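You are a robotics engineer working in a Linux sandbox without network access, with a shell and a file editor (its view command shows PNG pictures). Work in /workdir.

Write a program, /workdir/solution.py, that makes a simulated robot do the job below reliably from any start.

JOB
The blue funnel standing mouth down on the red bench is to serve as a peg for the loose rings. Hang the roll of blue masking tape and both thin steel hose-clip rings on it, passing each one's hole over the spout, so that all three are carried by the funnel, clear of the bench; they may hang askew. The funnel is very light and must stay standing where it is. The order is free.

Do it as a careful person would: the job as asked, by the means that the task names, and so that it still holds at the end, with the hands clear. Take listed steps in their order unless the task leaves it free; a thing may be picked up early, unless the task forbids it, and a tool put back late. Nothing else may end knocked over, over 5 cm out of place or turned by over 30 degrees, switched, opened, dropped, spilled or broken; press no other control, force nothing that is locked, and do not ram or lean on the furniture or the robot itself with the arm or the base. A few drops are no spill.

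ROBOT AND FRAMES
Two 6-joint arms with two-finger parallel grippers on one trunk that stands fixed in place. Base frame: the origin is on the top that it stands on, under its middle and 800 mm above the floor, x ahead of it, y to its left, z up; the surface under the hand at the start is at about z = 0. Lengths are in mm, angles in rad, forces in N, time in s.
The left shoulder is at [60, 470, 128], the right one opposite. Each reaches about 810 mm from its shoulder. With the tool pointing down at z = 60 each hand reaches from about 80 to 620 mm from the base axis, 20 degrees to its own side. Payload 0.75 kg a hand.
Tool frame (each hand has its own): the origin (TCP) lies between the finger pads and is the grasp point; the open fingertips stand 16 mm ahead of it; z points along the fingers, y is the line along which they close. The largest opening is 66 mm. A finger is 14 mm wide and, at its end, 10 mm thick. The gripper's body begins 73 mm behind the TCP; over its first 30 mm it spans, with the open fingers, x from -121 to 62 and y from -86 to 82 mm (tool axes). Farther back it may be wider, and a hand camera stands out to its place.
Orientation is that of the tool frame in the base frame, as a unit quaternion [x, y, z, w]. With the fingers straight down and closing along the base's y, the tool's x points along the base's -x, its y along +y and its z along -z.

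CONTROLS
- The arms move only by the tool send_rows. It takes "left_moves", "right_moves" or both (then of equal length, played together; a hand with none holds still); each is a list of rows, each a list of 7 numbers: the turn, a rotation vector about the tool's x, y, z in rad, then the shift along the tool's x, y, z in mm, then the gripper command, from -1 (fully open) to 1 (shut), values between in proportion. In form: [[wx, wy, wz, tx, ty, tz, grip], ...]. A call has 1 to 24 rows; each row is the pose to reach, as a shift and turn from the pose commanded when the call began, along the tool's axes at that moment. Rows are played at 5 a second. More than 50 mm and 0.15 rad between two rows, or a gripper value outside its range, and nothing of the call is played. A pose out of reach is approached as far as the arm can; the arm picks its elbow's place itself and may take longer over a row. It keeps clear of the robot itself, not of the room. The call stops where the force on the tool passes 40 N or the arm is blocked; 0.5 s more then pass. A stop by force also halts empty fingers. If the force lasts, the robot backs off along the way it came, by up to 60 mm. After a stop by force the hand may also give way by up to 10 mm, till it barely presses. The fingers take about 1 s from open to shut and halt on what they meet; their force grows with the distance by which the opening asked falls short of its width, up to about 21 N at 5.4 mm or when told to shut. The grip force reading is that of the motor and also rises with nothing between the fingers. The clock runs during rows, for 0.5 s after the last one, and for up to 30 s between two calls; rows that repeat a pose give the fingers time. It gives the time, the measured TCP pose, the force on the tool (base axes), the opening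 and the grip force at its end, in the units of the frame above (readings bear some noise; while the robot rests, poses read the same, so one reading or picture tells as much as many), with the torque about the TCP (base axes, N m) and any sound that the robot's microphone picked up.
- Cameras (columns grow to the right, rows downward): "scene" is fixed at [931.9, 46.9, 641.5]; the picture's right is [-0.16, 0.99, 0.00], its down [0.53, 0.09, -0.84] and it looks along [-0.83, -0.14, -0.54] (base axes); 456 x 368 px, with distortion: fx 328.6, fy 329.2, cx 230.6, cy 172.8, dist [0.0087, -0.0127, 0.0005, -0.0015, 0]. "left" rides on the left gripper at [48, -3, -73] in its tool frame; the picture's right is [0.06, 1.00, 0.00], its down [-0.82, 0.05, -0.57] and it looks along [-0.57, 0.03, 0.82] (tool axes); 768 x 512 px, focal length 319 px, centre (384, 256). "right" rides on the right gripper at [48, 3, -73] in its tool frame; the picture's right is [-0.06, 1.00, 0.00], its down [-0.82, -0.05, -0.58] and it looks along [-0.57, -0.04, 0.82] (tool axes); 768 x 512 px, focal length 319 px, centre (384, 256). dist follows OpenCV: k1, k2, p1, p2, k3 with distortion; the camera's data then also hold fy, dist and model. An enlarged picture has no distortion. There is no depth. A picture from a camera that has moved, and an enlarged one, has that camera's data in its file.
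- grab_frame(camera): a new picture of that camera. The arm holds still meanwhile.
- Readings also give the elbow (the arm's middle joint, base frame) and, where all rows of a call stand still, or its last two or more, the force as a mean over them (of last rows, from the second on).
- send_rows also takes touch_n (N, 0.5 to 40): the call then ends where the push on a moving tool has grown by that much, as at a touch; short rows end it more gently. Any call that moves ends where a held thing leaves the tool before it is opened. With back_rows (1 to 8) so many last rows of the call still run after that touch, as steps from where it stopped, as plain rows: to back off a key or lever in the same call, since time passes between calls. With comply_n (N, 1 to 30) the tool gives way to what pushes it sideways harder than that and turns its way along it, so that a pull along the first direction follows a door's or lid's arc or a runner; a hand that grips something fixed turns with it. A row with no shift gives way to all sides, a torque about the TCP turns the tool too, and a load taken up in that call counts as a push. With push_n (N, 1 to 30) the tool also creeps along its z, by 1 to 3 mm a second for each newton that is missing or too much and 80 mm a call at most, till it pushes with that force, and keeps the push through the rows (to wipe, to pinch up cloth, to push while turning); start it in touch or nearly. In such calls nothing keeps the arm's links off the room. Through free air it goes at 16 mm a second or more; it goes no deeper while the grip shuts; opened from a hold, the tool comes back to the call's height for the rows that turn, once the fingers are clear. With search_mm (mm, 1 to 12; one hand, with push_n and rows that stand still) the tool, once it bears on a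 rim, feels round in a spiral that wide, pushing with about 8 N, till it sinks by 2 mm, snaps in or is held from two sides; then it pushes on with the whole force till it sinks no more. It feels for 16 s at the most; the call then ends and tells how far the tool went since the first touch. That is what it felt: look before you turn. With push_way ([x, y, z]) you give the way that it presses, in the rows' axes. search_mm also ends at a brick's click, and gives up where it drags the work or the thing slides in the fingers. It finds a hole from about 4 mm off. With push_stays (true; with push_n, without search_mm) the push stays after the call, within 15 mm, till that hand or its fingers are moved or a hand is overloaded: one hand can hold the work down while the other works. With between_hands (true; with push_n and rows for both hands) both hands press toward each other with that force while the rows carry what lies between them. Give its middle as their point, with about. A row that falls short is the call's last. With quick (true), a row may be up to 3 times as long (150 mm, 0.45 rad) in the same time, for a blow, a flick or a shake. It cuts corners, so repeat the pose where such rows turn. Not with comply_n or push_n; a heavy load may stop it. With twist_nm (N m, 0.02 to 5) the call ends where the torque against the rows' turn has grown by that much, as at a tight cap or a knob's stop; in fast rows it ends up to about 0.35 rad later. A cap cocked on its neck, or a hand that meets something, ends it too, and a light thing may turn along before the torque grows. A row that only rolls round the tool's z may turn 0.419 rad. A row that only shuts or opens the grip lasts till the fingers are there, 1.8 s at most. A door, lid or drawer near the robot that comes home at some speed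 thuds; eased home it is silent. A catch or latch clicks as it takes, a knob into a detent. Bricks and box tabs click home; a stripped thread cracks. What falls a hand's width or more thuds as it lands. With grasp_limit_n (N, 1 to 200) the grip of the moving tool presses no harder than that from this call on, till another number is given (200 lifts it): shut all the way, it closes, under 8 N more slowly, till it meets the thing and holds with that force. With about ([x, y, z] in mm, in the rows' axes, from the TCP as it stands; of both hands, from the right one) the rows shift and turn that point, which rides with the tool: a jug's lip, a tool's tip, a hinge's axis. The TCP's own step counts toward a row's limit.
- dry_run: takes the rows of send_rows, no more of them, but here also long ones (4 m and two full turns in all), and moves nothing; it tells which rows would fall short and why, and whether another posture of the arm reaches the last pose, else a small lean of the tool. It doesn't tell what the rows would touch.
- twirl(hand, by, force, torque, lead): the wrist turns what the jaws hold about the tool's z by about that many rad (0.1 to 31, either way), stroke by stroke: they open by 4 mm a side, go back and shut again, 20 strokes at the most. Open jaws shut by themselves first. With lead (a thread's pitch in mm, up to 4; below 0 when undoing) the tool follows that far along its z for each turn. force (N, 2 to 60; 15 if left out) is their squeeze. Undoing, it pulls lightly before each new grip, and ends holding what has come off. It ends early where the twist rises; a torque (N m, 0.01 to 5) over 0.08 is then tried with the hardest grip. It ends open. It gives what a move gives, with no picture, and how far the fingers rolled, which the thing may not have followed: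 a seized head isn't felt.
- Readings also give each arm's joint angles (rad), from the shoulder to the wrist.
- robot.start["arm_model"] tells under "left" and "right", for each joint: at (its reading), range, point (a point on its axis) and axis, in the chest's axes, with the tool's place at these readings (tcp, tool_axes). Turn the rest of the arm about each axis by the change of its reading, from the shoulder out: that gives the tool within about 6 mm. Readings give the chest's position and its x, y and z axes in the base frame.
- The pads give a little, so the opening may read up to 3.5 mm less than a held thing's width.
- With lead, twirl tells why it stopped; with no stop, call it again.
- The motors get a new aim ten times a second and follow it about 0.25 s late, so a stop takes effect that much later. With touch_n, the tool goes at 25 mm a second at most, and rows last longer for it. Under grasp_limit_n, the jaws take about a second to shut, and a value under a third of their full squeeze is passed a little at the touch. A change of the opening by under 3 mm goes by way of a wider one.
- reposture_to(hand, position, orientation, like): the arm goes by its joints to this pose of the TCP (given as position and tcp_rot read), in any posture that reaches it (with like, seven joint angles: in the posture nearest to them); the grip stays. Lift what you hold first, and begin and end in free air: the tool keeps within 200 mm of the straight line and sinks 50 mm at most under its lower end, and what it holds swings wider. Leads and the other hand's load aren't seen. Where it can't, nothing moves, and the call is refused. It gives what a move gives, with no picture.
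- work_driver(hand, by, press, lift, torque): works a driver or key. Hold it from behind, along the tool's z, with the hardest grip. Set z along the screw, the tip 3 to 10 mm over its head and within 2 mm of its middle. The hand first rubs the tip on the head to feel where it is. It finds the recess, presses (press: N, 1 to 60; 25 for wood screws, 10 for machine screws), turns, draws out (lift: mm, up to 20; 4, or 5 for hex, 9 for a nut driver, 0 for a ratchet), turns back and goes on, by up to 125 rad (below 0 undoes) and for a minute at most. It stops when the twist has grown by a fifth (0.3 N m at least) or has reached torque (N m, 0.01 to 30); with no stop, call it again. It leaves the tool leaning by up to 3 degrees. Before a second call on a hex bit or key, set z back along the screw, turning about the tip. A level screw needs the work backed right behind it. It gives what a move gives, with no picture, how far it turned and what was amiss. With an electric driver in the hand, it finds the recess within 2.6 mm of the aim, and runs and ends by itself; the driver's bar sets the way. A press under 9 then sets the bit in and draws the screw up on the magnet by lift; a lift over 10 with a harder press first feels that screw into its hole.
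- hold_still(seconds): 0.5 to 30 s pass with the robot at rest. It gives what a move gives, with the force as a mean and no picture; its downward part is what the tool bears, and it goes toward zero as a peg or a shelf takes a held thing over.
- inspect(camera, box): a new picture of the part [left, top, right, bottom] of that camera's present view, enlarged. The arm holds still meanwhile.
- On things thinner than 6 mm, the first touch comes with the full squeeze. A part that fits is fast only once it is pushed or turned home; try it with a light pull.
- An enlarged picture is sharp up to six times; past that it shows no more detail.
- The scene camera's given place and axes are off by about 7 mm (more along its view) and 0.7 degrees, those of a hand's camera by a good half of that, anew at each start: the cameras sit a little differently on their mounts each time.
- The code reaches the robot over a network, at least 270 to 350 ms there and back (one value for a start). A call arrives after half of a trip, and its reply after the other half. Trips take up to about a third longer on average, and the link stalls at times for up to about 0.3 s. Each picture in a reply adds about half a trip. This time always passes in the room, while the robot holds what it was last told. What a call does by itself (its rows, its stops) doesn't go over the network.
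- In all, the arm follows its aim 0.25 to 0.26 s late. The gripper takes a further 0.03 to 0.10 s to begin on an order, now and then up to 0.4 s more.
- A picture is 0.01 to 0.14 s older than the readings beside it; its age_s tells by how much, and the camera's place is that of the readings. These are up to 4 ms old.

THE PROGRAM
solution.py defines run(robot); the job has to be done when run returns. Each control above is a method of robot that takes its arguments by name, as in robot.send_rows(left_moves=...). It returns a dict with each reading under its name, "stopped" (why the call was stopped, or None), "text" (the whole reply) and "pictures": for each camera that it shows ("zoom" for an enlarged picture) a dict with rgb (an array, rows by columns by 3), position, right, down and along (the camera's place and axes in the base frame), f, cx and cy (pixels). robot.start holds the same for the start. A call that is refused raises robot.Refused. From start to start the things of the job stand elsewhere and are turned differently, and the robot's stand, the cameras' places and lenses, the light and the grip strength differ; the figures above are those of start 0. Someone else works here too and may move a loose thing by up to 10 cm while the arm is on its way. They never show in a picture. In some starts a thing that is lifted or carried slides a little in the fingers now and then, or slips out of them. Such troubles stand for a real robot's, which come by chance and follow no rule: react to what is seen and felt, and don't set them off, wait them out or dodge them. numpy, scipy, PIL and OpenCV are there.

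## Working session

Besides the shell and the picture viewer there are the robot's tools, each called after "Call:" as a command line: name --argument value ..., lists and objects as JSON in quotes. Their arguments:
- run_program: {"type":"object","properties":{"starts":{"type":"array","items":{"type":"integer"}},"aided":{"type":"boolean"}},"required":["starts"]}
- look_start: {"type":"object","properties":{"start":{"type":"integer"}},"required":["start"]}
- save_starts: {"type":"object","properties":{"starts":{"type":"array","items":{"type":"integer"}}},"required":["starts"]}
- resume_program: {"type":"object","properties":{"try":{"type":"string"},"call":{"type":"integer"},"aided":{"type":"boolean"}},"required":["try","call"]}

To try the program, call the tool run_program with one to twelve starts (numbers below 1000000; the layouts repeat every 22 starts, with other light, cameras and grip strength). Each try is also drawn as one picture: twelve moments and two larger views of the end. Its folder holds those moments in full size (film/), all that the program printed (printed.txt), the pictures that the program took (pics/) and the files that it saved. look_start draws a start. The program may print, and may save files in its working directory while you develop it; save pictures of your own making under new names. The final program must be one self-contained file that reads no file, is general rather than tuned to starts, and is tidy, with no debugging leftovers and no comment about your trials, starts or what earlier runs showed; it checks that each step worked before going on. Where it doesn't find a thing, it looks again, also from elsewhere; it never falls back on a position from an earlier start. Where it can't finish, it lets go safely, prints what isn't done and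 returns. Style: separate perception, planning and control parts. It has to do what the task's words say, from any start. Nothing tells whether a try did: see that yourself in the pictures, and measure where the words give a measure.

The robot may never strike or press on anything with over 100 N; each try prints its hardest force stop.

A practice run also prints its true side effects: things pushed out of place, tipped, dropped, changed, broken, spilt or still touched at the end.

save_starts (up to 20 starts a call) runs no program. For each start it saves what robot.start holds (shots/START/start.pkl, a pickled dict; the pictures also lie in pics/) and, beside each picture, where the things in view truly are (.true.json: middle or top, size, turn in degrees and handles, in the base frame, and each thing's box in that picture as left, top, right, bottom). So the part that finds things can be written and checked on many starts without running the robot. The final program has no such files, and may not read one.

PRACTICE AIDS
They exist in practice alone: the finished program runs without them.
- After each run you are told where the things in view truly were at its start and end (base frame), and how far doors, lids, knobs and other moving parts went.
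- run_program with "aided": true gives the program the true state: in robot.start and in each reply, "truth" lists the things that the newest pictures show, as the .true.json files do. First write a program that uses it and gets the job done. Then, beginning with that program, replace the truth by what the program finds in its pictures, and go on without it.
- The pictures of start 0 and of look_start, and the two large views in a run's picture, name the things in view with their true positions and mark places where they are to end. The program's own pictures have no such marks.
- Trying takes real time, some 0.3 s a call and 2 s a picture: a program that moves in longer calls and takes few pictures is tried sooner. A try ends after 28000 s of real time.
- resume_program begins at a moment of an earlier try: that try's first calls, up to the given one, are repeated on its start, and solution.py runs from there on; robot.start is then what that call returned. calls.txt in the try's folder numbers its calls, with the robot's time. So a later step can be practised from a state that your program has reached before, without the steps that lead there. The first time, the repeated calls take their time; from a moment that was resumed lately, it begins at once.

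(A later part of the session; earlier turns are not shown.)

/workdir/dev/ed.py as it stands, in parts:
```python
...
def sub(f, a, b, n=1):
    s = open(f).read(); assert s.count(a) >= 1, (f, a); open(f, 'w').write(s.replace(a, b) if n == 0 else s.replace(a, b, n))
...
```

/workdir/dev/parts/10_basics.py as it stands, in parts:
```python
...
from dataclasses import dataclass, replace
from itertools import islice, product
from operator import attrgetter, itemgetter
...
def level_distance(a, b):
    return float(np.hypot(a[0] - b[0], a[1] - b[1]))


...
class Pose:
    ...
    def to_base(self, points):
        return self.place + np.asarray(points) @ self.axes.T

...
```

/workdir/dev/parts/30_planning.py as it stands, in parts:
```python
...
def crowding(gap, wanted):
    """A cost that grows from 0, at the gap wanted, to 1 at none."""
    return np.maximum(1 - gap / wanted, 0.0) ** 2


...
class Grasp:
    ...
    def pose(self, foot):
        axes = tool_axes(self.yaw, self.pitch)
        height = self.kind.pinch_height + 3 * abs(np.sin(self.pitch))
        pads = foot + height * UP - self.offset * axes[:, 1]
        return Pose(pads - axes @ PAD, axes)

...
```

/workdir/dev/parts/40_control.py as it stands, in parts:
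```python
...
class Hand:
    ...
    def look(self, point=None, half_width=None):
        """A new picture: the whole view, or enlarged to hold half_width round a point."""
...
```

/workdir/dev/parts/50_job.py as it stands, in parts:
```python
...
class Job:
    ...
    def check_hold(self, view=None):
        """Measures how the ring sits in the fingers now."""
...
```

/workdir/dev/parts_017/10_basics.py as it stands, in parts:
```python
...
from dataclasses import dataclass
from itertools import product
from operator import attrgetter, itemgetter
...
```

```bash
cd /workdir/dev && cat parts/30_planning.py
```

```text
# =============================================================================
# Planning
# =============================================================================

# ---- the arm ----------------------------------------------------------------

UPPER_ARM, FOREARM, WRIST_TO_TCP = 305.9, 300.0, 200.0
TOOL_ON_WRIST = Pose(np.array([WRIST_TO_TCP, 0.0, 0.0]), turn([0.0, np.pi / 2, 0.0]))
TRAVEL_HEIGHT = 200.0                # of the TCP: a held ring then clears the spout


def wrist_of(tool):
    return tool.to_base([0.0, 0.0, -WRIST_TO_TCP])


def joints_of(shoulder, tool):
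    """Waist, shoulder, elbow, forearm roll, wrist bend and wrist roll, with the elbow up."""
    reach = wrist_of(tool) - shoulder
    span = np.linalg.norm(reach)
    lift, fold = np.arccos(np.clip([(span ** 2 + UPPER_ARM ** 2 - FOREARM ** 2) / (2 * span * UPPER_ARM),
                                    (span ** 2 - UPPER_ARM ** 2 - FOREARM ** 2) / (2 * UPPER_ARM * FOREARM)], -1, 1))
    lift += np.arcsin(reach[2] / span)
    forearm = turn([0, 0, bearing(reach)]) @ turn([0, fold - lift, 0])
    wrist = Rotation.from_matrix(forearm.T @ tool.axes @ TOOL_ON_WRIST.axes.T).as_euler("XYX")
    return np.r_[bearing(reach), -lift, fold, wrist]


def frames_of(shoulder, joints):
    """The frames at the elbow, the wrist and the tool."""
    upper_arm = Pose(shoulder, turn([0, 0, joints[0]]) @ turn([0, joints[1], 0]))
    elbow = upper_arm @ Pose(np.array([UPPER_ARM, 0.0, 0.0]), turn([0, joints[2], 0]))
    wrist = elbow @ Pose(np.array([FOREARM, 0.0, 0.0]), Rotation.from_euler("XYX", joints[3:]).as_matrix())
    return elbow, wrist, wrist @ TOOL_ON_WRIST


def backed_off(tool, distance):
    return tool.shifted(-distance * tool.axes[:, 2])


def raised(tool, height=TRAVEL_HEIGHT):
    return tool.shifted(max(height - tool.place[2], 0.0) * UP)


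# ---- paths ------------------------------------------------------------------

def separation(a, b):
    """The distance and the angle between two poses."""
    return np.array([np.linalg.norm(b.place - a.place), np.linalg.norm(rotvec_of(a.axes.T @ b.axes))])


def blend(a, b, share):
    return Pose(a.place + share * (b.place - a.place), a.axes @ turn(share * rotvec_of(a.axes.T @ b.axes)))


def eased(extent, step):
    """Shares of a move of this distance and angle at which to set rows: it starts and ends slowly."""
    count = int(np.ceil(1.5 * max(extent[0] / step, extent[1] / 0.12, 1e-3)))
    shares = np.linspace(0, 1, count + 1)[1:]
    return shares ** 2 * (3 - 2 * shares)


def straight(start, goal, step):
    return [blend(start, goal, share) for share in eased(separation(start, goal), step)]


def route(shoulder, start, goal, step):
    """Up to the travel height, over by the joints, and down."""
    first, last = joints_of(shoulder, raised(start)), joints_of(shoulder, raised(goal))

    def on_the_way(share):
        return raised(frames_of(shoulder, first + share * (last - first))[2])

    probes = [on_the_way(share) for share in np.linspace(0, 1, 7)]
    extent = sum(separation(a, b) for a, b in zip(probes, probes[1:]))
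    return (straight(start, raised(start), step) + [on_the_way(share) for share in eased(extent, step)]
            + straight(raised(goal), goal, step))


# Where a hand looks from: (radius, azimuth toward the other arm, height, yaw from that azimuth, pitch).
LOOKOUTS = ((220, 0.25, 240, 0.0, -0.5), (220, 0.9, 230, 0.0, -0.5), (220, 1.45, 230, 0.0, -0.5),
            (300, 1.35, 270, 0.0, -0.1), (370, 1.15, 270, -0.85, -0.1), (490, 1.25, 230, 0.0, 0.25))
MORE_LOOKOUTS = ((430, 0.85, 300, 0.0, 0.1), (380, 0.35, 310, 0.0, 0.0), (300, -0.3, 310, 0.0, -0.2),
                 (240, 0.55, 280, 0.5, -0.4), (240, 1.2, 260, -0.5, -0.4), (330, 1.7, 280, -0.5, -0.1))
PARKING = (280, 0.3, 300, 0.0, 0.0)


def station(shoulder, radius, azimuth, height, yaw, pitch):
    inward = -np.sign(shoulder[1])
    place = shoulder * FLAT + radius * heading(inward * azimuth) + height * UP
    return Pose(place, tool_axes(inward * (azimuth + yaw), pitch))


# ---- what is in the way -----------------------------------------------------

ARM_BASE = ((72.0, 0.0), (72.0, 78.0), (50.0, 82.0), (50.0, 160.0))
ARM_PLATE = ((106.0, 0.0), (106.0, 11.0))
MAST = ((50.0, 0.0), (50.0, 45.0), (40.0, 50.0), (40.0, 85.0), (22.0, 90.0), (22.0, 450.0))
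FUNNEL_TAB = ((78.0, 0.0), (78.0, 6.0))      # wherever round the foot it may point
FIRM = 20.0                                  # the weight of a solid that must not be touched


def gripper_points(opening):
    """Points on the surface of the fingers, the rail and the cameras, in the tool frame."""
    points = []
    for z, back, front, thickness in ((16, -3, 9, 3), (0, -8, 12, 10), (-20, -15, 14, 18),
                                      (-40, -24, 22, 26), (-60, -28, 29, 29)):
        points += product((back, front), np.outer((-1, 1), (opening / 2, opening / 2 + thickness)).flat, [z])
    points += product(np.linspace(-38, 30, 5), np.linspace(-84, 84, 12), [-74])
    points += product(np.linspace(-122, -52, 6), np.linspace(-24, 24, 4), [-95])
    points += product([-122], np.linspace(-24, 24, 4), (-110, -125, -140))
    points += product((45, 62), (-10, 10), [-79])
    return np.array(points, float)


def gap_to(points, foot, profile):
    """The least distance from the points to an upright round solid; zero inside it, 50 at most."""
    radii, heights = np.transpose(profile)
    levels = np.linspace(heights[0], heights[-1], int(np.ptp(heights) / 4) + 2)
    distances = np.hypot(*(points - foot)[:, :2].T)
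    near = distances < radii.max() + 50
    outside = np.maximum(distances[near, None] - np.interp(levels, heights, radii), 0)
    return np.hypot(outside, points[near, 2:] - levels).min(initial=50.0)


def crowding(gap, wanted):
    """A cost that grows from 0, at the gap wanted, to 1 at none."""
    return np.maximum(1 - gap / wanted, 0.0) ** 2


def posture_cost(shoulder, tool):
    """How awkward this pose of the tool is for the arm; infinite if out of its reach."""
    slack = UPPER_ARM + FOREARM - np.linalg.norm(wrist_of(tool) - shoulder)
    joints = joints_of(shoulder, tool)
    if slack < 10 or abs(joints[3]) > 1.2 or not 0.25 < joints[4] < 2.1 or abs(joints[5]) > 2.5:
        return np.inf
    elbow, wrist, _ = frames_of(shoulder, joints)
    mast_gap = gap_to(np.linspace(elbow.place, wrist.place, 12), np.zeros(3), np.add(MAST, (35.0, 0.0)))
    if level_distance(backed_off(tool, 46).place, shoulder) < 122:   # the robot keeps its fingers off its base
        return np.inf
    return crowding(slack, 70) + FIRM * crowding(mast_gap, 40) + 0.08 * joints[5] ** 2


def fixtures(shoulders):
    """The robot's own fixed parts, as solids."""
    return [(np.zeros(3), MAST, FIRM)] + [(shoulder * FLAT, profile, weight) for shoulder in shoulders
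                                          for profile, weight in ((ARM_BASE, FIRM), (ARM_PLATE, 1.0))]


class Obstacles:
    """What a hand has to keep clear of round a place: solids, as (foot, profile, weight), and clutter."""

    def __init__(self, solids, clutter, place, radius):
        self.solids = [solid for solid in solids if level_distance(solid[0], place) < 400]
        self.clutter_gaps = clutter.gaps(place, radius)

    def cost(self, points):
        """The clutter's height is not known: the higher a point is, the less likely it is met."""
        heights = points[:, 2]
        risk = (crowding(self.clutter_gaps(points), np.interp(heights, (10, 25), (15, 35)))
                * np.interp(heights, (10, 25, 70, 95, 200, 240), (0.4, 1, 1, 0.06, 0.04, 0)))
        gaps = [(gap_to(points, foot, profile), weight) for foot, profile, weight in self.solids]
        if any(gap < 7 and weight == FIRM for gap, weight in gaps):
            return np.inf
        return 6 * risk.max() + 50 * risk.mean() + sum(weight * crowding(gap, 25) for gap, weight in gaps)


# ---- holding the rings ------------------------------------------------------

PAD = np.array([2.5, 0.0, 11.0])     # the part of the pads that takes a ring, in the tool frame
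HOVER = 110.0                        # how far back along the fingers an approach begins
YAWS = np.linspace(-2.1, 2.1, 29)    # of the tool, from the way the arm points
PITCHES = (0.0, -0.15, 0.2, -0.3, 0.4, -0.42, 0.55, -0.55, -0.68)


@dataclass(frozen=True)
class RingKind:
    """What is known of a kind of ring, and how it is held and hung."""
    name: str
    wanted: int
    find: Callable
    hung_outlines: Callable
    circles: tuple
    outer: float
    hole: float
    height: float
    pinch_offset: float              # from its middle to between the pads
    pinch_height: float              # from its foot to the middle of the pads
    widths: tuple                    # the least and the greatest opening that holding it gives
    opening: float                   # with which the fingers come down round it
    letting_go: float                # the opening with which they leave it on the funnel
    lean: float                      # how far it leans when hung, for a finger to clear the spout
    nesting: float                   # how far off the funnel's axis it sits, for each rad that it leans
    drop: float                      # how far over its seat it is let go
    hung_shape: tuple                # the room that it may take up round the funnel's axis

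    def middle(self, ring):
        return ring.to_base(self.height / 2 * UP)


TAPE = RingKind("roll of tape", 1, find_tapes, tape_outlines, TAPE_CIRCLES, TAPE_OUTER, TAPE_INNER, TAPE_HEIGHT,
                pinch_offset=47.0, pinch_height=15.0, widths=(13.0, 26.0), opening=46.0, letting_go=26.0,
                lean=0.14, nesting=41.0, drop=11.0, hung_shape=((63.0, 26.0), (63.0, 64.0)))
CLIP = RingKind("hose clip", 2, find_clips, hung_clip_outlines, CLIP_CIRCLES, 30.0, 20.0, CLIP_HEIGHT,
                pinch_offset=0.0, pinch_height=7.0, widths=(34.0, 56.0), opening=MAX_OPENING, letting_go=MAX_OPENING,
                lean=0.0, nesting=0.0, drop=20.0, hung_shape=((38.0, 55.0), (38.0, 88.0)))


@dataclass(frozen=True)
class Grasp:
    """A way to take a level ring: the tool's yaw and pitch, and how far along its y the middle lies."""
    kind: RingKind
    yaw: float
    pitch: float
    offset: float
    cramped: float = 0.0             # how far short of the ring the arm's own base makes it stop

    def pose(self, foot):
        axes = tool_axes(self.yaw, self.pitch)
        height = self.kind.pinch_height + 3 * abs(np.sin(self.pitch))
        pads = foot + height * UP - self.offset * axes[:, 1]
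        return Pose(pads - axes @ PAD, axes)

    def aim(self, tool, ring):
        """The pose to be read at the grasp. A ring seen aslant tells how the hand really leans."""
        truing = turn_between(ring.axis, UP)
        goal = self.pose(tool.place + truing @ (ring.place - tool.place))
        return Pose(goal.place, truing.T @ goal.axes)

    def stage(self, shoulder, goal, back):
        """The pose this far before the goal; by the arm's own base it keeps farther out."""
        outward = unit((goal.place - shoulder) * FLAT)
        return backed_off(goal, back).shifted((self.cramped + min(back / 4, 6) * (self.cramped > 0)) * outward)

    def can_close(self, tool, ring):
        """Whether the ring lies between the fingers well enough, with the tool where it is."""
        off = self.aim(tool, ring).place - tool.place
        return (abs(off @ heading(self.yaw)) < 12 and abs(off @ tool.axes[:, 1]) < 9
                and -off[2] < 3 + self.kind.height / 4)


def rank_grasps(shoulder, kind, ring, obstacles):
    """The ways to take this ring off the bench, as (cost, grasp)."""
    foot, ranked = ring.place * FLAT, []
    points = gripper_points(kind.opening)
    sides = (-1.0, 1.0) if kind.pinch_offset else (0.0,)
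    for yaw, pitch, side in product(bearing(foot - shoulder) + YAWS, PITCHES, sides):
        across = 0.0 if ring.housing is None else ring.housing @ heading(yaw + np.pi / 2)
        bulge = np.clip((abs(across) - 0.5) / 0.3, 0, 1) * np.sign(across) * HOUSING_BULGE
        grasp = Grasp(kind, yaw, pitch, side * kind.pinch_offset - bulge / 2)
        tool = grasp.pose(foot)
        cost = 2.5 * pitch ** 2 + max(posture_cost(shoulder, pose) for pose in (tool, raised(backed_off(tool, HOVER))))
        if np.isfinite(cost):
            cost += obstacles.cost(np.vstack([backed_off(tool, back).to_base(points) for back in (0, 25, 50, 80, HOVER)]))
            ranked.append((cost + min(abs(across) / 0.7, 1.0) ** 4, grasp))
    return ranked


@dataclass(frozen=True)
class Hold:
    """A ring in the fingers; its pose is in the tool frame."""
    kind: RingKind
    ring: Pose

    @property
    def middle(self):
        return self.kind.middle(self.ring)

    @property
    def bite(self):
        """How far the fingertips reach past the ring's top."""
        return FINGERTIP - self.ring.to_base(self.kind.height * UP)[2]

    @property
    def pinch(self):
        """The frame, z up the fingers, where the line between the pads meets the ring's axis."""
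        return Pose(PAD + [0.0, np.sign(self.ring.place[1]) * self.kind.pinch_offset, 0.0], TOOL_DOWN)

    def askew(self, axes):
        return angle_between(axes @ self.ring.axes[:, 2], UP)

    def tool_for(self, axes, point):
        """The pose of the tool that puts the ring round this point of the funnel's axis."""
        nested = point + self.kind.nesting * (axes @ self.ring.axes[:, 2]) * FLAT
        return Pose(nested - axes @ self.middle, axes)


def rank_carries(shoulder, hold, tip, depth, obstacles):
    """The tool's axes for lowering a held ring to this depth under the spout's tip, as (cost, axes)."""
    points, ranked = gripper_points(hold.kind.letting_go), []
    roll = hold.kind.lean * np.sign(hold.ring.place[1])
    for yaw, pitch in product(bearing(tip - shoulder) + YAWS, np.linspace(-0.7, 0.5, 13)):
        axes, askew = tool_axes(yaw, pitch, roll), hold.askew(tool_axes(yaw, pitch))
        low, high = hold.tool_for(axes, tip - depth * UP), raised(hold.tool_for(axes, tip + 60 * UP))
        cost = max(posture_cost(shoulder, pose) for pose in (low, high)) if askew < 0.7 else np.inf
        if np.isfinite(cost):
            cost += 10 * askew ** 2 + 3 * max(pitch, 0) ** 2 + 0.5 * pitch ** 2
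            ranked.append((cost + obstacles.cost(low.to_base(points)), axes))
    return ranked


def sight_margins(lens, hold, opening, points):
    """How far each of these points (tool frame) is from being hidden by the fingers or the held ring."""
    kind, clear = hold.kind, np.pad(np.ones(lens.size[::-1] - 2, np.uint8), 1)
    corners = [circle(radius, height, full_turn(36))[0]
               for radius, height in product((kind.hole, kind.circles[0][0] + 1), (0.0, kind.height))]
    corners = lens.project(hold.ring.to_base(corners)).swapaxes(0, 1)
    shapes = [*np.hstack([corners, np.roll(corners, 1, 0)]), *lens.finger_wedges(upright(np.zeros(3)), opening)]
    for shape in shapes:
        cv2.fillConvexPoly(clear, cv2.convexHull(shape.round().astype(np.int32)), 0)
    columns, rows = np.clip(lens.project(points), 0, lens.size - 1).astype(int).T
    return cv2.distanceTransform(clear, cv2.DIST_L2, 5)[rows, columns] / [lens.scale_at(point) for point in points]


def vantages(lens, hold, opening, axes, height):
    """Offsets of a held ring from the spout's tip, this high over it, that leave the tip well in
    view; the best comes first, and no two are alike."""
    tool, offsets = hold.tool_for(axes, np.zeros(3)), plane_grid(np.zeros(2), 60, 4.0).reshape(-1, 3) + height * UP
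    slants = np.arccos(unit(tool.to_base(lens.camera.place) + offsets)[:, 2])
    margins = sight_margins(lens, hold, opening, tool.to_local(-offsets))
    costs = slants + 0.008 * np.linalg.norm(offsets * FLAT, axis=1) + 3 * crowding(margins, 28)
    return peaks(-costs, offsets, -np.inf, 14, 5)


def overlooks(shoulder, point):
    """Poses, in different yaws, from which a hand has this point in view from above."""
    for yaw in bearing(point - shoulder) + np.array([0.0, -0.9, 0.9]):
        poses = [Pose(point - axes @ [-15.0, 0.0, 90.0], axes) for axes in (tool_axes(yaw, pitch) for pitch in PITCHES)]
        yield from cheapest((posture_cost(shoulder, raised(pose)) + pitch ** 2, raised(pose))
                            for pitch, pose in zip(PITCHES, poses))[:1]


def rank_rests(shoulder, hold, taken_from, obstacles):
    """Poses for putting a held ring down again near where it was taken, as (cost, pose)."""
    rim = hold.ring.to_base(circle(hold.kind.outer, 0.0, full_turn(24))[0])
    points = np.vstack([gripper_points(hold.kind.opening), rim])
    low = taken_from.shifted((8 - taken_from.to_base(points)[:, 2].min()) * UP)
    poses = [low.shifted(distance * way) for distance, way in product((0, 30, 60), heading(full_turn(8)))]
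    return [(posture_cost(shoulder, pose) + obstacles.cost(pose.to_base(points))
             + 0.005 * level_distance(pose.place, low.place), pose) for pose in poses]


def cheapest(ranked):
    """The feasible choices among (cost, choice), cheapest first."""
    return [choice for cost, choice in sorted(ranked, key=itemgetter(0)) if np.isfinite(cost)]
```

```bash
cd /workdir/dev && cat parts/40_control.py
```

```text
# =============================================================================
# Control
# =============================================================================

MAX_ROWS, MAX_CALL_TURN = 24, 2.0
MAX_ROW = np.array([45.0, 0.135])                         # distance and angle between two rows
MAX_LEAD = np.array([0.025, 0.08, 0.04, 0.03, 0.03, 0.03])   # of each joint's command over its reading
MAX_PUSH = 13.0                                           # upward force that friction can account for
MAX_SHORTFALL = 14.0                                      # that friction and sag can account for


class Setback(Exception):
    """A step did not work; the message says how."""


def friction_leads(shoulder, tool):
    """How far each joint's command must at least lead it, turning forward and turning back."""
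    load = level_distance(tool.place, shoulder) / 500
    return (np.array([0.0, 0.0, 0.008, 0.0, 0.002, 0.0]),
            np.array([0.0, -0.030 * load, -0.008, 0.0, -0.005, 0.0]))


class Hand:
    """One arm with its gripper and its camera."""

    def __init__(self, robot, side):
        self.robot, self.side = robot, side
        start = robot.start
        shoulder_on_chest = np.asarray(start["arm_model"][side]["point"][1])
        self.shoulder = start["chest position"] + shoulder_on_chest @ np.asarray(start["chest axes"])
        self.read(start)
        self.command, self.grip = self.pose, -1.0
        self.command_known = True    # no longer once the robot has changed it
        self.lens = View(start["pictures"][side])
        self.lens.camera = self.pose.inverse() @ self.lens.camera
        self.mount_error = None

    def read(self, reply):
        self.pose = Pose(np.asarray(reply[f"{self.side}_position"], float),
                         Rotation.from_quat(reply[f"{self.side}_tcp_rot"]).as_matrix())
        self.opening = float(reply[f"{self.side}_gripper_width"])
        self.pressing = reply[f"{self.side}_force"][2] > MAX_PUSH
        self.joint_readings = [float(angle) for angle in reply[f"{self.side}_joint angles"]]

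    def rows(self, commands):
        steps = [self.command.inverse() @ command for command in commands]
        return {f"{self.side}_moves": [[*map(float, rotvec_of(step.axes)), *map(float, step.place), self.grip]
                                       for step in steps]}

    def call(self, control, **arguments):
        try:
            return getattr(self.robot, control)(**arguments)
        except self.robot.Refused as refusal:
            raise Setback(f"{control} was refused: {refusal}") from refusal

    def send(self, commands):
        """Plays the commanded poses, in as many calls as it takes; tells whether all were in reach."""
        while commands:
            turned = [separation(self.command, command)[1] > MAX_CALL_TURN for command in commands[:MAX_ROWS]]
            count = (turned + [True]).index(True)
            reply = self.call("send_rows", **self.rows(commands[:count]))
            self.read(reply)
            self.command, commands = commands[count - 1], commands[count:]
            if reply["stopped"] or "out of reach" in reply["text"]:
                self.command, self.command_known = self.pose, False
                if reply["stopped"]:
                    raise Setback(reply["stopped"].split(";")[0])
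                return False
        return True

    def restate_command(self):
        """Commands the present pose outright, so that the command is known again. In free air only."""
        self.command_known, pose = True, self.pose
        try:
            self.read(self.robot.reposture_to(hand=self.side, position=pose.place.tolist(), like=self.joint_readings,
                                              orientation=Rotation.from_matrix(pose.axes).as_quat().tolist()))
            self.command = pose
        except self.robot.Refused:
            self.command_known = False

    def follow(self, path):
        """Takes the tool along the path; each joint's command leads by what its friction holds back."""
        joints = joints_of(self.shoulder, self.pose)
        lead = np.clip(wrap(joints_of(self.shoulder, self.command) - joints), -MAX_LEAD, MAX_LEAD)
        commands = [self.command]
        for pose in path + path[-1:]:
            goal = joints_of(self.shoulder, pose)
            way = np.where(np.abs(goal - joints) > 0.002, np.sign(goal - joints), 0)
            forward, back = friction_leads(self.shoulder, pose)
            lead = np.select([way > 0, way < 0], [np.maximum(lead, forward), np.minimum(lead, back)], lead)
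            joints = np.where(way != 0, goal, joints)
            last, command = commands[-1], frames_of(self.shoulder, goal + lead)[2]
            count = int(max(separation(last, command) / MAX_ROW)) + 1
            commands += [blend(last, command, row / count) for row in range(1, count + 1)]
        return self.send(commands[1:])

    def move(self, goal, step=20.0, tolerance=np.inf):
        """Goes straight there, as far as it can, and nudges the tool on while it rests farther
        off than tolerance and presses on nothing."""
        for _ in range(3):
            in_reach = self.follow(straight(self.pose, goal, step))
            shortfall = separation(self.pose, goal)[0]
            if shortfall > max(tolerance, MAX_SHORTFALL) and in_reach:
                raise Setback(f"something is in the {self.side} hand's way")
            if shortfall <= tolerance or self.pressing or not in_reach:
                break

    def travel(self, goal, step=40.0):
        """Goes there, over whatever stands on the bench."""
        if not self.command_known:
            self.move(raised(self.pose), step=step)
            self.restate_command()
        in_reach = self.follow(route(self.shoulder, self.pose, goal, step))
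        if not in_reach and separation(self.pose, goal)[0] > 2 * MAX_SHORTFALL:
            raise Setback(f"the {self.side} hand cannot get where it should")

    def rise(self):
        """Draws the fingers back along their own length, then lifts them to the travel height."""
        self.move(backed_off(self.pose, float(np.clip(170 - self.pose.place[2], 0, 90))), step=12)
        self.move(raised(self.pose))

    def reachable(self, first, others):
        """For each of the other poses, whether the arm would get there by way of the first."""
        path = route(self.shoulder, self.pose, first, 400.0)
        path = [path[index] for index in np.linspace(0, len(path) - 1, 7).astype(int)[1:]]
        short = re.search(r"fall short: rows? ([\d, ]+)", self.call("dry_run", **self.rows(path + others))["text"])
        rows = [int(row) for row in re.findall(r"\d+", short[1])] if short else []
        return [row not in rows and min(rows, default=np.inf) > len(path)
                for row in len(path) + 1 + np.arange(len(others))]

    def room_at(self, goal):
        """How much nearer to its own base than this pose the robot would let the tool come."""
        inward, shifts = unit((self.shoulder - goal.place) * FLAT), np.arange(0.0, 21.0, 2.0)
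        poses = [goal.shifted(shift * inward + 4 * UP) for shift in shifts]
        return max(shifts[self.reachable(backed_off(goal, HOVER), poses)], default=-np.inf)

    def set_opening(self, opening):
        grip = float(np.clip(1 - 2 * opening / MAX_OPENING, -1, 1))
        if grip != self.grip:
            self.grip = grip
            self.send([self.command] * 3)

    def look(self, point=None, half_width=None):
        """A new picture: the whole view, or enlarged to hold half_width round a point."""
        if point is None:
            view = View(self.call("grab_frame", camera=self.side)["pictures"][self.side])
        else:
            box = self.lens.box_around(self.pose.to_local(point), half_width)
            view = View(self.call("inspect", camera=self.side, box=box)["pictures"]["zoom"])
        self.pose = view.camera @ self.lens.camera.inverse()
        if self.mount_error is not None:
            view.camera = view.camera.shifted(self.pose.axes @ self.mount_error)
        view.mask_fingers(self.pose, self.opening)
        return view
```

```bash
cd /workdir/dev && cat parts/50_job.py; cat hook.py; cat build.sh; cat ed.py
```

```text
# =============================================================================
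# The job
# =============================================================================

ATTEMPTS = 7                         # for each ring
ARM_LAG = 9.0                        # by which the tool stays short of its command near the arm's base
APPROACH = ((45, 25), (22, 15), (0, 12))   # stages: (distance short of the grasp, how far off the ring may be)


class Bench:
    """What is known of the things on the bench."""

    def __init__(self, shoulders):
        self.fixtures = fixtures(shoulders)
        self.clutter = ClutterMap()
        self.funnel = None           # the middle of its foot
        self.loose = {TAPE: [], CLIP: []}
        self.hung = {TAPE: 0, CLIP: 0}

    @property
    def tip(self):
        return self.funnel + SPOUT_TOP * UP

    def missing(self, kind):
        return kind.wanted - self.hung[kind]

    def note_spout(self, view, slack):
        """Places the funnel by its spout's tip, if that shows within slack of where it was."""
        tip, eye = find_spout(view, self.tip, slack), view.camera.place
        if tip is not None:
            self.funnel = (eye + (tip - eye) * (eye[2] - SPOUT_TOP) / (eye[2] - tip[2])) * FLAT
        return tip is not None

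    def on_funnel(self, ring):
        return self.funnel is not None and level_distance(ring.place, self.funnel) < 45

    def recall(self, kind, ring):
        """The known rings that are this one."""
        return [other for other in self.loose[kind] if level_distance(other.place, ring.place) < 40]

    def forget(self, kind, ring):
        self.loose[kind] = [other for other in self.loose[kind] if other not in self.recall(kind, ring)]

    def remember(self, kind, ring):
        ring = best_of([ring, *self.recall(kind, ring)])
        self.forget(kind, ring)
        self.loose[kind].append(ring)

    def obstacles(self, place, radius):
        """All but the thing that stands at this place."""
        solids = [(self.funnel, FUNNEL, FIRM), (self.funnel, FUNNEL_TAB, 1.0)]
        solids += [(self.funnel, kind.hung_shape, FIRM) for kind, count in self.hung.items() if count]
        solids += [(ring.place * FLAT, ((kind.outer, 0.0), (kind.outer, kind.height)), 2.0)
                   for kind, rings in self.loose.items() for ring in rings]
        solids = [solid for solid in solids if level_distance(solid[0], place) > 20]
        return Obstacles(self.fixtures + solids, self.clutter, place, radius)


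class Job:
    """Hangs the rings one after the other; after any setback it lets go and starts that ring anew."""

    def __init__(self, robot):
        self.hands = [Hand(robot, side) for side in ("left", "right")]
        self.hand = self.hands[0]
        self.bench = Bench([hand.shoulder for hand in self.hands])
        self.hold = None             # the ring in the fingers
        self.taken_from = None       # the tool's pose when it took that ring
        self.failed_holds = 0
        self.failed = []             # (place, yaw) of the grasps that did not get their ring

    # ---- searching ----------------------------------------------------------

    def look_closely(self, kind, ring, slack):
        """The ring in an enlarged picture, if it is within slack of where it was."""
        found = kind.find(self.hand.look(ring.place, kind.outer + slack + 10), ring.place, slack)
        return best_of(other for other in found if level_distance(other.place, ring.place) < slack)

    def scan(self):
        """Notes what the hand sees from where it is; doubtful rings get a closer look."""
        bench, view = self.bench, self.hand.look()
        bench.clutter.add(view)
        funnel = find_funnel(view, view.bench_point(), 300)
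        if funnel:
            bench.funnel = funnel.place * FLAT
        for kind in filter(bench.missing, bench.loose):
            for ring in kind.find(view, view.bench_point(), 260):
                if ring.support < 0.65 and not bench.on_funnel(ring) and not bench.recall(kind, ring):
                    ring = self.look_closely(kind, ring, 15)
                if ring and ring.support > 0.42 and not bench.on_funnel(ring):
                    bench.remember(kind, ring)
        return view

    def survey(self, lookouts, enough=lambda: False):
        hand, views = self.hand, []
        for lookout in lookouts:
            if not enough():
                hand.travel(station(hand.shoulder, *lookout))
                views.append(self.scan())
        return views

    def use(self, hand):
        """Works with this hand from now on. At its first use it surveys its side of the bench."""
        if hand is not self.hand:
            self.park()
            self.hand = hand
        if hand.mount_error is None:
            hand.mount_error = mount_error(self.survey(LOOKOUTS)[::-1], hand.pose, hand.opening)

    def search(self, enough):
        """Looks from here, then from all lookouts of both hands, until enough() holds."""
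        if not enough():
            self.scan()
        for hand in sorted(self.hands, key=lambda other: other is not self.hand):
            if not enough():
                surveyed = hand.mount_error is not None
                self.use(hand)
                self.survey(LOOKOUTS[::-1] * surveyed + MORE_LOOKOUTS, enough)
        return enough()

    def inspect_funnel(self, kind):
        """Finds the spout from above and counts the rings of this kind that hang round it."""
        hand, bench, count = self.hand, self.bench, None
        seat = seat_height(kind.hole)
        for pose in overlooks(hand.shoulder, bench.tip):
            hand.travel(pose)
            view = hand.look(bench.tip - 50 * UP, 80)
            if not bench.note_spout(view, 40):
                bench.note_spout(hand.look(), 130)
                continue
            count = count_hung(view, kind.hung_outlines, bench.funnel, kind.hole,
                               seat + kind.height * np.arange(kind.wanted), bench.hung[kind] + 1)
            if count > bench.hung[kind]:
                break
        if count is None:
            raise Setback("the funnel is not seen standing")
        return count

    # ---- picking ------------------------------------------------------------

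    def grasps(self, hand, kind, ring):
        """As (cost, grasp); those like one that failed at this place cost more."""
        yaws = [yaw for place, yaw in self.failed if level_distance(place, ring.place) < 30]
        ranked = rank_grasps(hand.shoulder, kind, ring, self.bench.obstacles(ring.place * FLAT, kind.outer))
        return [(cost + sum(3 * crowding(abs(np.sin(grasp.yaw - yaw)), 0.7) for yaw in yaws), grasp)
                for cost, grasp in ranked]

    def choose_hand(self, kind, ring):
        def cost(hand):
            if not any(overlooks(hand.shoulder, self.bench.tip)):
                return np.inf
            return min((cost for cost, _ in self.grasps(hand, kind, ring)), default=1e3) + 1.2 * (hand is not self.hand)

        return min(self.hands, key=cost)

    def choose_grasp(self, kind, ring, near=None):
        """The best grasp that the arm can reach, with room to its own base if that can be had."""
        hand, ranked, best = self.hand, self.grasps(self.hand, kind, ring), (np.inf, None)
        if near:
            ranked = [(cost + 0.3 * abs(wrap(grasp.yaw - near.yaw)), grasp) for cost, grasp in ranked]
        for cost, grasp in sorted(ranked, key=itemgetter(0))[:60]:
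            if cost < best[0]:
                room = hand.room_at(grasp.aim(hand.pose, ring) if near else grasp.pose(ring.place * FLAT))
                cramped = 0.0 if room > 14 else max(ARM_LAG - room, 0.1)
                best = min(best, (cost + 5 * crowding(room, 18), replace(grasp, cramped=cramped)), key=itemgetter(0))
        if best[1] is None:
            raise Setback(f"there is no way to take the {kind.name}")
        return best[1]

    def look_again(self, kind, ring, slack):
        ring = self.look_closely(kind, ring, slack)
        if ring is None:
            raise Setback(f"the {kind.name} is not where it was")
        return ring

    def pick(self, kind, ring):
        """Comes down on the ring in stages, aiming anew from a picture at each, and lifts it."""
        self.use(self.choose_hand(kind, ring))
        hand = self.hand
        self.bench.forget(kind, ring)
        grasp = self.choose_grasp(kind, ring)
        hand.travel(backed_off(grasp.pose(ring.place * FLAT), HOVER))
        self.bench.clutter.add(hand.look())
        ring = self.look_again(kind, ring, 50)
        grasp = self.choose_grasp(kind, ring, near=grasp)
        hand.set_opening(kind.opening)

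        def stage(back):
            return grasp.stage(hand.shoulder, grasp.aim(hand.pose, ring), back)

        hover = stage(HOVER)
        if (separation(hand.pose, hover) > [50, 0.4]).any():
            hand.travel(hover)
        else:
            hand.move(hover)
        self.failed.append((ring.place, grasp.yaw))
        for back, slack in APPROACH:
            ring = self.look_again(kind, ring, slack + 15 * (back == APPROACH[0][0]))
            hand.move(stage(back), step=15, tolerance=2.5 + back / 10)
        ring = self.look_again(kind, ring, 12)
        if separation(hand.pose, stage(0))[0] > 3.5 and not hand.pressing:
            hand.move(stage(0), tolerance=2.5)
        if not grasp.can_close(hand.pose, ring):
            raise Setback(f"the fingers do not get round the {kind.name}")
        held = hand.pose.inverse() @ ring.pose
        self.taken_from = hand.pose
        self.hold = Hold(kind, held.shifted([0.0, grasp.offset - held.place[1], 0.0]))
        hand.set_opening(kind.widths[0] - 4)
        hand.move(backed_off(hand.pose, 35), step=10)
        self.check_hold()
        self.failed.pop()
        if self.hold.bite < 3 and self.failed_holds < 2:
            self.failed_holds += 1
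            raise Setback(f"the {kind.name} is held only by its edge")

    def holds_something(self):
        return self.hold is not None and self.hold.kind.widths[0] < self.hand.opening < self.hold.kind.widths[1]

    def check_hold(self, view=None):
        """Measures how the ring sits in the fingers now."""
        hand, kind = self.hand, self.hold.kind
        if not self.holds_something():
            raise Setback(f"the {kind.name} is not in the fingers")
        view = view or hand.look(hand.pose.to_base(self.hold.middle), kind.outer + 15)
        ring = find_held(view, kind.circles, hand.pose @ self.hold.pinch, hand.pose @ self.hold.ring)
        if ring is None:
            raise Setback(f"the {kind.name} is not seen in the fingers")
        self.hold = Hold(kind, hand.pose.inverse() @ ring.pose)

    # ---- hanging ------------------------------------------------------------

    def release_depth(self):
        """How far under the spout's tip the held ring's middle is to be let go."""
        kind = self.hold.kind
        return SPOUT_TOP - seat_height(kind.hole) - kind.height / 2 - kind.drop - CLIP_HEIGHT * self.bench.hung[CLIP]

    def choose_carry(self):
        hand, bench = self.hand, self.bench
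        obstacles = bench.obstacles(bench.funnel, TAPE_OUTER + 20)
        for axes in cheapest(rank_carries(hand.shoulder, self.hold, bench.tip, self.release_depth(), obstacles))[:15]:
            high, low = (self.hold.tool_for(axes, bench.tip + rise * UP) for rise in (60, -self.release_depth()))
            if all(hand.reachable(high, [low])):
                return axes
        raise Setback(f"the {self.hold.kind.name} cannot be brought over the spout as it is held")

    def carry_to_spout(self):
        """Takes the ring to where the spout's tip shows below it; gives the tool's axes."""
        hand, bench, misses = self.hand, self.bench, 0
        for _ in range(5):
            axes = self.choose_carry()
            planned = self.hold.askew(axes)
            offset = vantages(hand.lens, self.hold, hand.opening, axes, 50 + self.hold.kind.height / 2)[misses]
            hand.travel(self.hold.tool_for(axes, bench.tip + offset), step=30)
            view = hand.look()
            self.check_hold(view)
            if not bench.note_spout(view, 130 if misses else 50):
                misses += 1
            elif self.hold.askew(axes) < planned + 0.15:
                return axes
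        raise Setback("the spout is not seen")

    def check_ring_and_spout(self, tip, slack):
        """Measures both in one picture; gives the tip, or None where it does not show."""
        hand = self.hand
        view = hand.look(hand.pose.to_base(self.hold.middle), self.hold.kind.outer + 20)
        self.check_hold(view)
        return find_spout(view, tip, slack)

    def close_in(self, axes, tip):
        """Brings the ring close over the tip, to where that shows, and measures both; gives the tip."""
        hand, kind = self.hand, self.hold.kind
        for choice in range(4):
            height = kind.height / 2 + kind.outer * np.sin(self.hold.askew(axes)) + 14
            offset = vantages(hand.lens, self.hold, hand.opening, axes, height)[choice]
            hand.move(self.hold.tool_for(axes, tip + offset), step=12, tolerance=4)
            seen = self.check_ring_and_spout(tip, 20)
            if seen is not None:
                hand.move(self.hold.tool_for(axes, seen + (height - 6) * UP), step=8, tolerance=2.5)
                return seen
        raise Setback("the spout is not where it was")

    def hang(self):
        """Passes the held ring over the spout, lowers it nearly to its seat and lets it go."""
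        hand, kind = self.hand, self.hold.kind
        axes = self.carry_to_spout()
        tip = self.close_in(axes, self.bench.tip)
        hand.move(self.hold.tool_for(axes, tip - (kind.height / 2 + 4) * UP), step=10, tolerance=2.5)
        seen = self.check_ring_and_spout(tip, 10)
        tip = tip if seen is None else seen
        if level_distance(hand.pose.to_base(self.hold.middle), tip) > kind.hole - FUNNEL[-1][0]:
            raise Setback(f"the {kind.name} is not round the spout")
        hand.move(self.hold.tool_for(axes, tip - self.release_depth() * UP), step=8)
        self.let_go()

    # ---- letting go ---------------------------------------------------------

    def let_go(self):
        hand = self.hand
        if self.hold:
            hand.set_opening(max(self.hold.kind.letting_go, hand.opening + 6))
            self.hold = None
        hand.rise()
        hand.set_opening(MAX_OPENING)

    def put_down(self):
        """Lifts the held ring straight up, and lays it on a clear spot near where it was taken."""
        hand, hold = self.hand, self.hold
        obstacles = self.bench.obstacles(self.taken_from.to_base(hold.middle) * FLAT, hold.kind.outer)
        rest = cheapest(rank_rests(hand.shoulder, hold, self.taken_from, obstacles) + [(1e3, self.taken_from)])[0]
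        if level_distance(hand.pose.place, rest.place) > 100:
            hand.travel(backed_off(rest, HOVER), step=30)
        hand.move(backed_off(rest, 30), step=15)
        hand.move(rest, step=10)

    def recover(self):
        """Leaves the hand empty, open and high, whatever it was doing."""
        for _ in range(3):
            try:
                if self.holds_something():
                    self.put_down()
                return self.let_go()
            except Setback as setback:
                print(f"While letting go: {setback}.")
        return self.let_go()

    def park(self):
        self.hand.travel(station(self.hand.shoulder, *PARKING))

    # ---- the whole job ------------------------------------------------------

    def urgency(self, ring):
        """Rings near the funnel come first, while it is slimmer; those that gave trouble come last."""
        failures = sum(level_distance(place, ring.place) < 30 for place, _ in self.failed)
        return level_distance(ring.place, self.bench.funnel) + 200 * (failures - ring.support)

    def hang_next(self, kind):
        """One attempt at hanging a ring of this kind; False if there is none to be found."""
        bench = self.bench
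        found = self.search(lambda: bench.loose[kind])
        if found:
            self.pick(kind, min(found, key=self.urgency))
            self.hang()
        else:
            self.use(min(self.hands, key=lambda hand: level_distance(hand.shoulder, bench.funnel)))
        count = self.inspect_funnel(kind)
        if count > bench.hung[kind]:
            bench.hung[kind] = count
        elif found:
            raise Setback(f"the {kind.name} is not seen on the funnel")
        return bool(found)

    def hang_all(self, kind):
        for _ in range(ATTEMPTS * kind.wanted):
            try:
                if not self.bench.missing(kind) or not self.hang_next(kind):
                    break
            except Setback as setback:
                print(f"Trying again: {setback}.")
                self.recover()

    def run(self):
        bench = self.bench
        try:
            self.use(self.hand)
            if self.search(lambda: bench.funnel is not None):
                self.hang_all(TAPE)
                self.hang_all(CLIP)
            else:
                print("The funnel was not found.")
            self.park()
        except Setback as setback:
            print(f"Giving up: {setback}.")
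        for kind in bench.hung:
            state = "Not done" if bench.missing(kind) else "Done"
            print(f"{state}: {kind.name}, {bench.hung[kind]} of {kind.wanted} seen hanging on the funnel.")


def run(robot):
    Job(robot).run()


# ---------------- development hook (not part of the final program) ----------------
import pickle as _pickle, builtins as _b, traceback as _tb, time as _time
np.set_printoptions(precision=1, suppress=True, linewidth=220)
_LOG = open('log.txt', 'a')
_S = dict(n=0, t=0.0, truth={}, data=[], hand=None)
def log(*a): _b.print(*a, file=_LOG, flush=True)
def print(*a):
    log('PRINT', *a); _b.print(*a)
def _truth(r):
    for n in ('funnel', 'masking tape', 'hose clip'):
        ts = [t for t in (r.get('truth') or []) if t['name'] == n]
        if ts:
            s = ' '.join('%s t%.0f' % (np.array(t['centre'], float), t.get('tilt', 0)) for t in ts)
            v = np.array([[*t['centre'], t.get('tilt', 0)] for t in ts], float); o = _S['truth'].get(n)
            if o is None or o.shape != v.shape or np.abs(o - v).max() > 1.5: log('      truth', n, s); _S['truth'][n] = v
class _Robot:
    def __init__(s, robot): s._r = robot; s.start = robot.start; s.Refused = robot.Refused; s.n = 0; _truth(robot.start)
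    def __getattr__(s, name):
        f = getattr(s._r, name)
        def call(**kw):
            s.n += 1
            r = f(**kw)
            if name == 'send_rows':
                side = 'left' if 'left_moves' in kw else 'right'
                rows = kw[side + '_moves']
                log('  #%d rows %s n=%d d=%s t=%.1f p=%s w=%.1f F=%s %s' % (s.n, side[0], len(rows), np.array(rows[-1][3:6]), r['time'], np.array(r[side + '_position']), r[side + '_gripper_width'], np.array(r[side + '_force']).round(), r['stopped'] or ''))
                if r['stopped'] or 'sound' in r['text'].lower() or 'short' in r['text']: log('    TEXT', [l[:260] for l in r['text'].split('\n') if not l.startswith(('left_', 'right_', 'chest', 'time', 'left joints', 'right joints', 'stops so', 'stopped'))])
            elif name == 'reposture_to': log('  #%d reposture' % s.n, np.array(kw['position']), np.array(r[kw['hand'] + '_position']), r['stopped'])
            elif name == 'dry_run':
                if 'fall short' in r['text']: log('  #%d dry' % s.n, r['text'][:130].replace('\n', ' '))
            _truth(r); _S['time'] = r.get('time', _S.get('time'))
            for k, c in (r.get('pictures') or {}).items(): _S['last'] = c
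            return r
        return call
_look = Hand.look
def _look2(self, *a, **k):
    v = _look(self, *a, **k)
    v.index = len(_S['data']); _S['hand'] = self
    _S['data'].append(dict(cam=_S['last'], p=self.pose.place, R=self.pose.axes, w=self.opening, mount=self.mount_error, fits=[], call=self.robot.n))
    log('  #%d look %d %s' % (self.robot.n, v.index, 'zoom' if a else ''))
    return v
Hand.look = _look2
def _rel(p):
    return _S['hand'].pose.to_local(p) if _S['hand'] else p
_fit = fit_outlines
def fit_outlines(view, fn, *a, **k):
    s = _fit(view, fn, *a, **k)
    if hasattr(view, 'index'): _S['data'][view.index]['fits'].append((fn.__name__, s.pose.place, s.pose.axes, s.support))
    return s
_fc = fit_circles
def fit_circles(view, circles, *a, **k):
    s = _fc(view, circles, *a, **k)
    if hasattr(view, 'index'): _S['data'][view.index]['fits'].append(('tape_circ' if circles[0][0] > 40 else 'clip_circ', s.pose.place, s.pose.axes, s.support))
    return s
def _say(tag, s):
    log('     fit %s s=%.2f at %s tilt %s | in tool %s %s' % (tag, s.support, s.place, np.degrees(s.axis[:2]), _rel(s.place), np.degrees((s.axis @ _S['hand'].pose.axes)[:2])))
def _finder(tag, f):
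    def g(*a, **k):
        r = f(*a, **k)
        if isinstance(r, np.ndarray): log('     fit spout at', r, '| in tool', _rel(r))
        else:
            for s in (r if isinstance(r, list) else [r] if r else []): _say(tag, s)
        return r
    return g
for _k in (TAPE, CLIP): object.__setattr__(_k, 'find', _finder(_k.name[-4:], _k.find))
find_funnel, find_held, find_spout = _finder('funnel', find_funnel), _finder('held', find_held), _finder('spout', find_spout)
def _wrap(name):
    f = getattr(Job, name)
    def g(self, *a, **k):
        t = _time.process_time()
        log('>', name, *[getattr(x, 'name', None) or getattr(x, 'side', '') for x in a])
        r = f(self, *a, **k)
        log('<', name, ('yaw %.2f pitch %.2f off %d cr %.0f' % (r.yaw, r.pitch, r.offset, r.cramped)) if isinstance(r, Grasp) else r if isinstance(r, int) else '', 'cpu %.1f' % (_time.process_time() - t))
        return r
    setattr(Job, name, g)
for _n in ('survey', 'choose_grasp', 'pick', 'carry_to_spout', 'close_in', 'let_go', 'put_down', 'inspect_funnel'):
    if hasattr(Job, _n): _wrap(_n)
_follow = Hand.follow
def _follow2(self, path):
    r = _follow(self, path)
    log('     err', self.pose.place - path[-1].place, np.degrees(rotvec_of(self.pose.axes @ path[-1].axes.T)))
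    return r
Hand.follow = _follow2
_run = run
def run(robot):
    try: _run(_Robot(robot))
    except BaseException:
        log(_tb.format_exc()); raise
    finally:
        for d in _S['data']:
            d['cam'] = dict(d['cam']); d['cam']['rgb'] = cv2.imencode('.png', d['cam']['rgb'])[1]
        log('END t', _S.get('time'), 'mount', _S['hand'].mount_error)
        _pickle.dump(_S['data'], open('data.pkl', 'wb'))
#!/bin/sh
cd /workdir/dev
if [ "$1" = final ]; then cat parts/*.py > ../solution.py; else cat parts/*.py hook.py $1 > ../solution.py; fi
python3 -m py_compile ../solution.py
B, P, F, L, C, J = ['/workdir/dev/parts/%s.py' % n for n in ('10_basics', '20_perception', '25_finding', '30_planning', '40_control', '50_job')]
def sub(f, a, b, n=1):
    s = open(f).read(); assert s.count(a) >= 1, (f, a); open(f, 'w').write(s.replace(a, b) if n == 0 else s.replace(a, b, n))
def between(f, a, b, new):
    s = open(f).read(); i = s.index(a); j = s.index(b, i + 1) if b else len(s); open(f, 'w').write(s[:i] + new + s[j:])
```

```bash
cd /workdir/dev && cat > e1.py <<'EOF'
from ed import *
sub(B, "from itertools import islice, product", "from itertools import product")
sub(L, "def vantages(lens, hold, opening, axes, height):\n    \"\"\"Offsets of a held ring from the spout's tip, this high over it, that leave the tip well in\n    view; the best comes first, and no two are alike.\"\"\"",
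"def vantages(lens, hold, opening, axes, height, margin):\n    \"\"\"Offsets of a held ring from the spout's tip, this high over it, that leave the tip in view\n    with about this margin; the best comes first, and no two are alike.\"\"\"")
sub(L, "3 * crowding(margins, 28)", "3 * crowding(margins, margin)")
sub(J, "axes, 50 + self.hold.kind.height / 2)[misses]", "axes, 50 + self.hold.kind.height / 2, 28)[misses]")
sub(J, "vantages(hand.lens, self.hold, hand.opening, axes, height)[choice]", "vantages(hand.lens, self.hold, hand.opening, axes, height, 18)[choice]")
sub(J, """        view = hand.look(hand.pose.to_base(self.hold.middle), self.hold.kind.outer + 20)
        self.check_hold(view)
""", """        middle = hand.pose.to_base(self.hold.middle)
        view = hand.look(middle, max(self.hold.kind.outer + 20, level_distance(middle, tip) + slack + 10))
        self.check_hold(view)
""")
EOF
python3 e1.py && ./build.sh && cat summ.py && grep -h "dry" ../runs/021_*/log.txt | head -5
```

```text
import sys,glob,re,numpy as np
for d in sorted(sum([glob.glob(f'/workdir/runs/{r}*') for r in sys.argv[1:]],[])):
    try: L=open(d+'/log.txt').read().split('\n')
    except OSError: continue
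    def last(n,first=False):
        x=[l for l in L if l.strip().startswith('truth '+n)]
        return re.sub(r'\s+',' ',x[0 if first else -1].split(n)[1]).replace('.','').replace('[ ','[') if x else ''
    errs=np.array([[float(v) for v in l.split('[')[1].split(']')[0].split()] for l in L if l.startswith('     err')]+[[0,0,0]])
    F=max([np.linalg.norm([float(v) for v in l.split('F=[')[1].split(']')[0].split()]) for l in L if 'F=[' in l]+[0])
    print(d.split('/')[-1],'F',last('funnel',True),'->',last('funnel'),'T',last('masking tape'),'C',last('hose clip'))
    print('    err50/90 %.1f %.1f Fmax %.0f'%(*np.percentile(np.linalg.norm(errs,axis=1),(50,90)),F),'picks',sum(l.startswith('> pick') for l in L),'right' if any(' rows r ' in l for l in L) else '',[l for l in L if l.startswith('END')][-1:], 'CRASH' if any('Traceback' in l for l in L) else '')grep: ../runs/021_*/log.txt: No such file or directory
```

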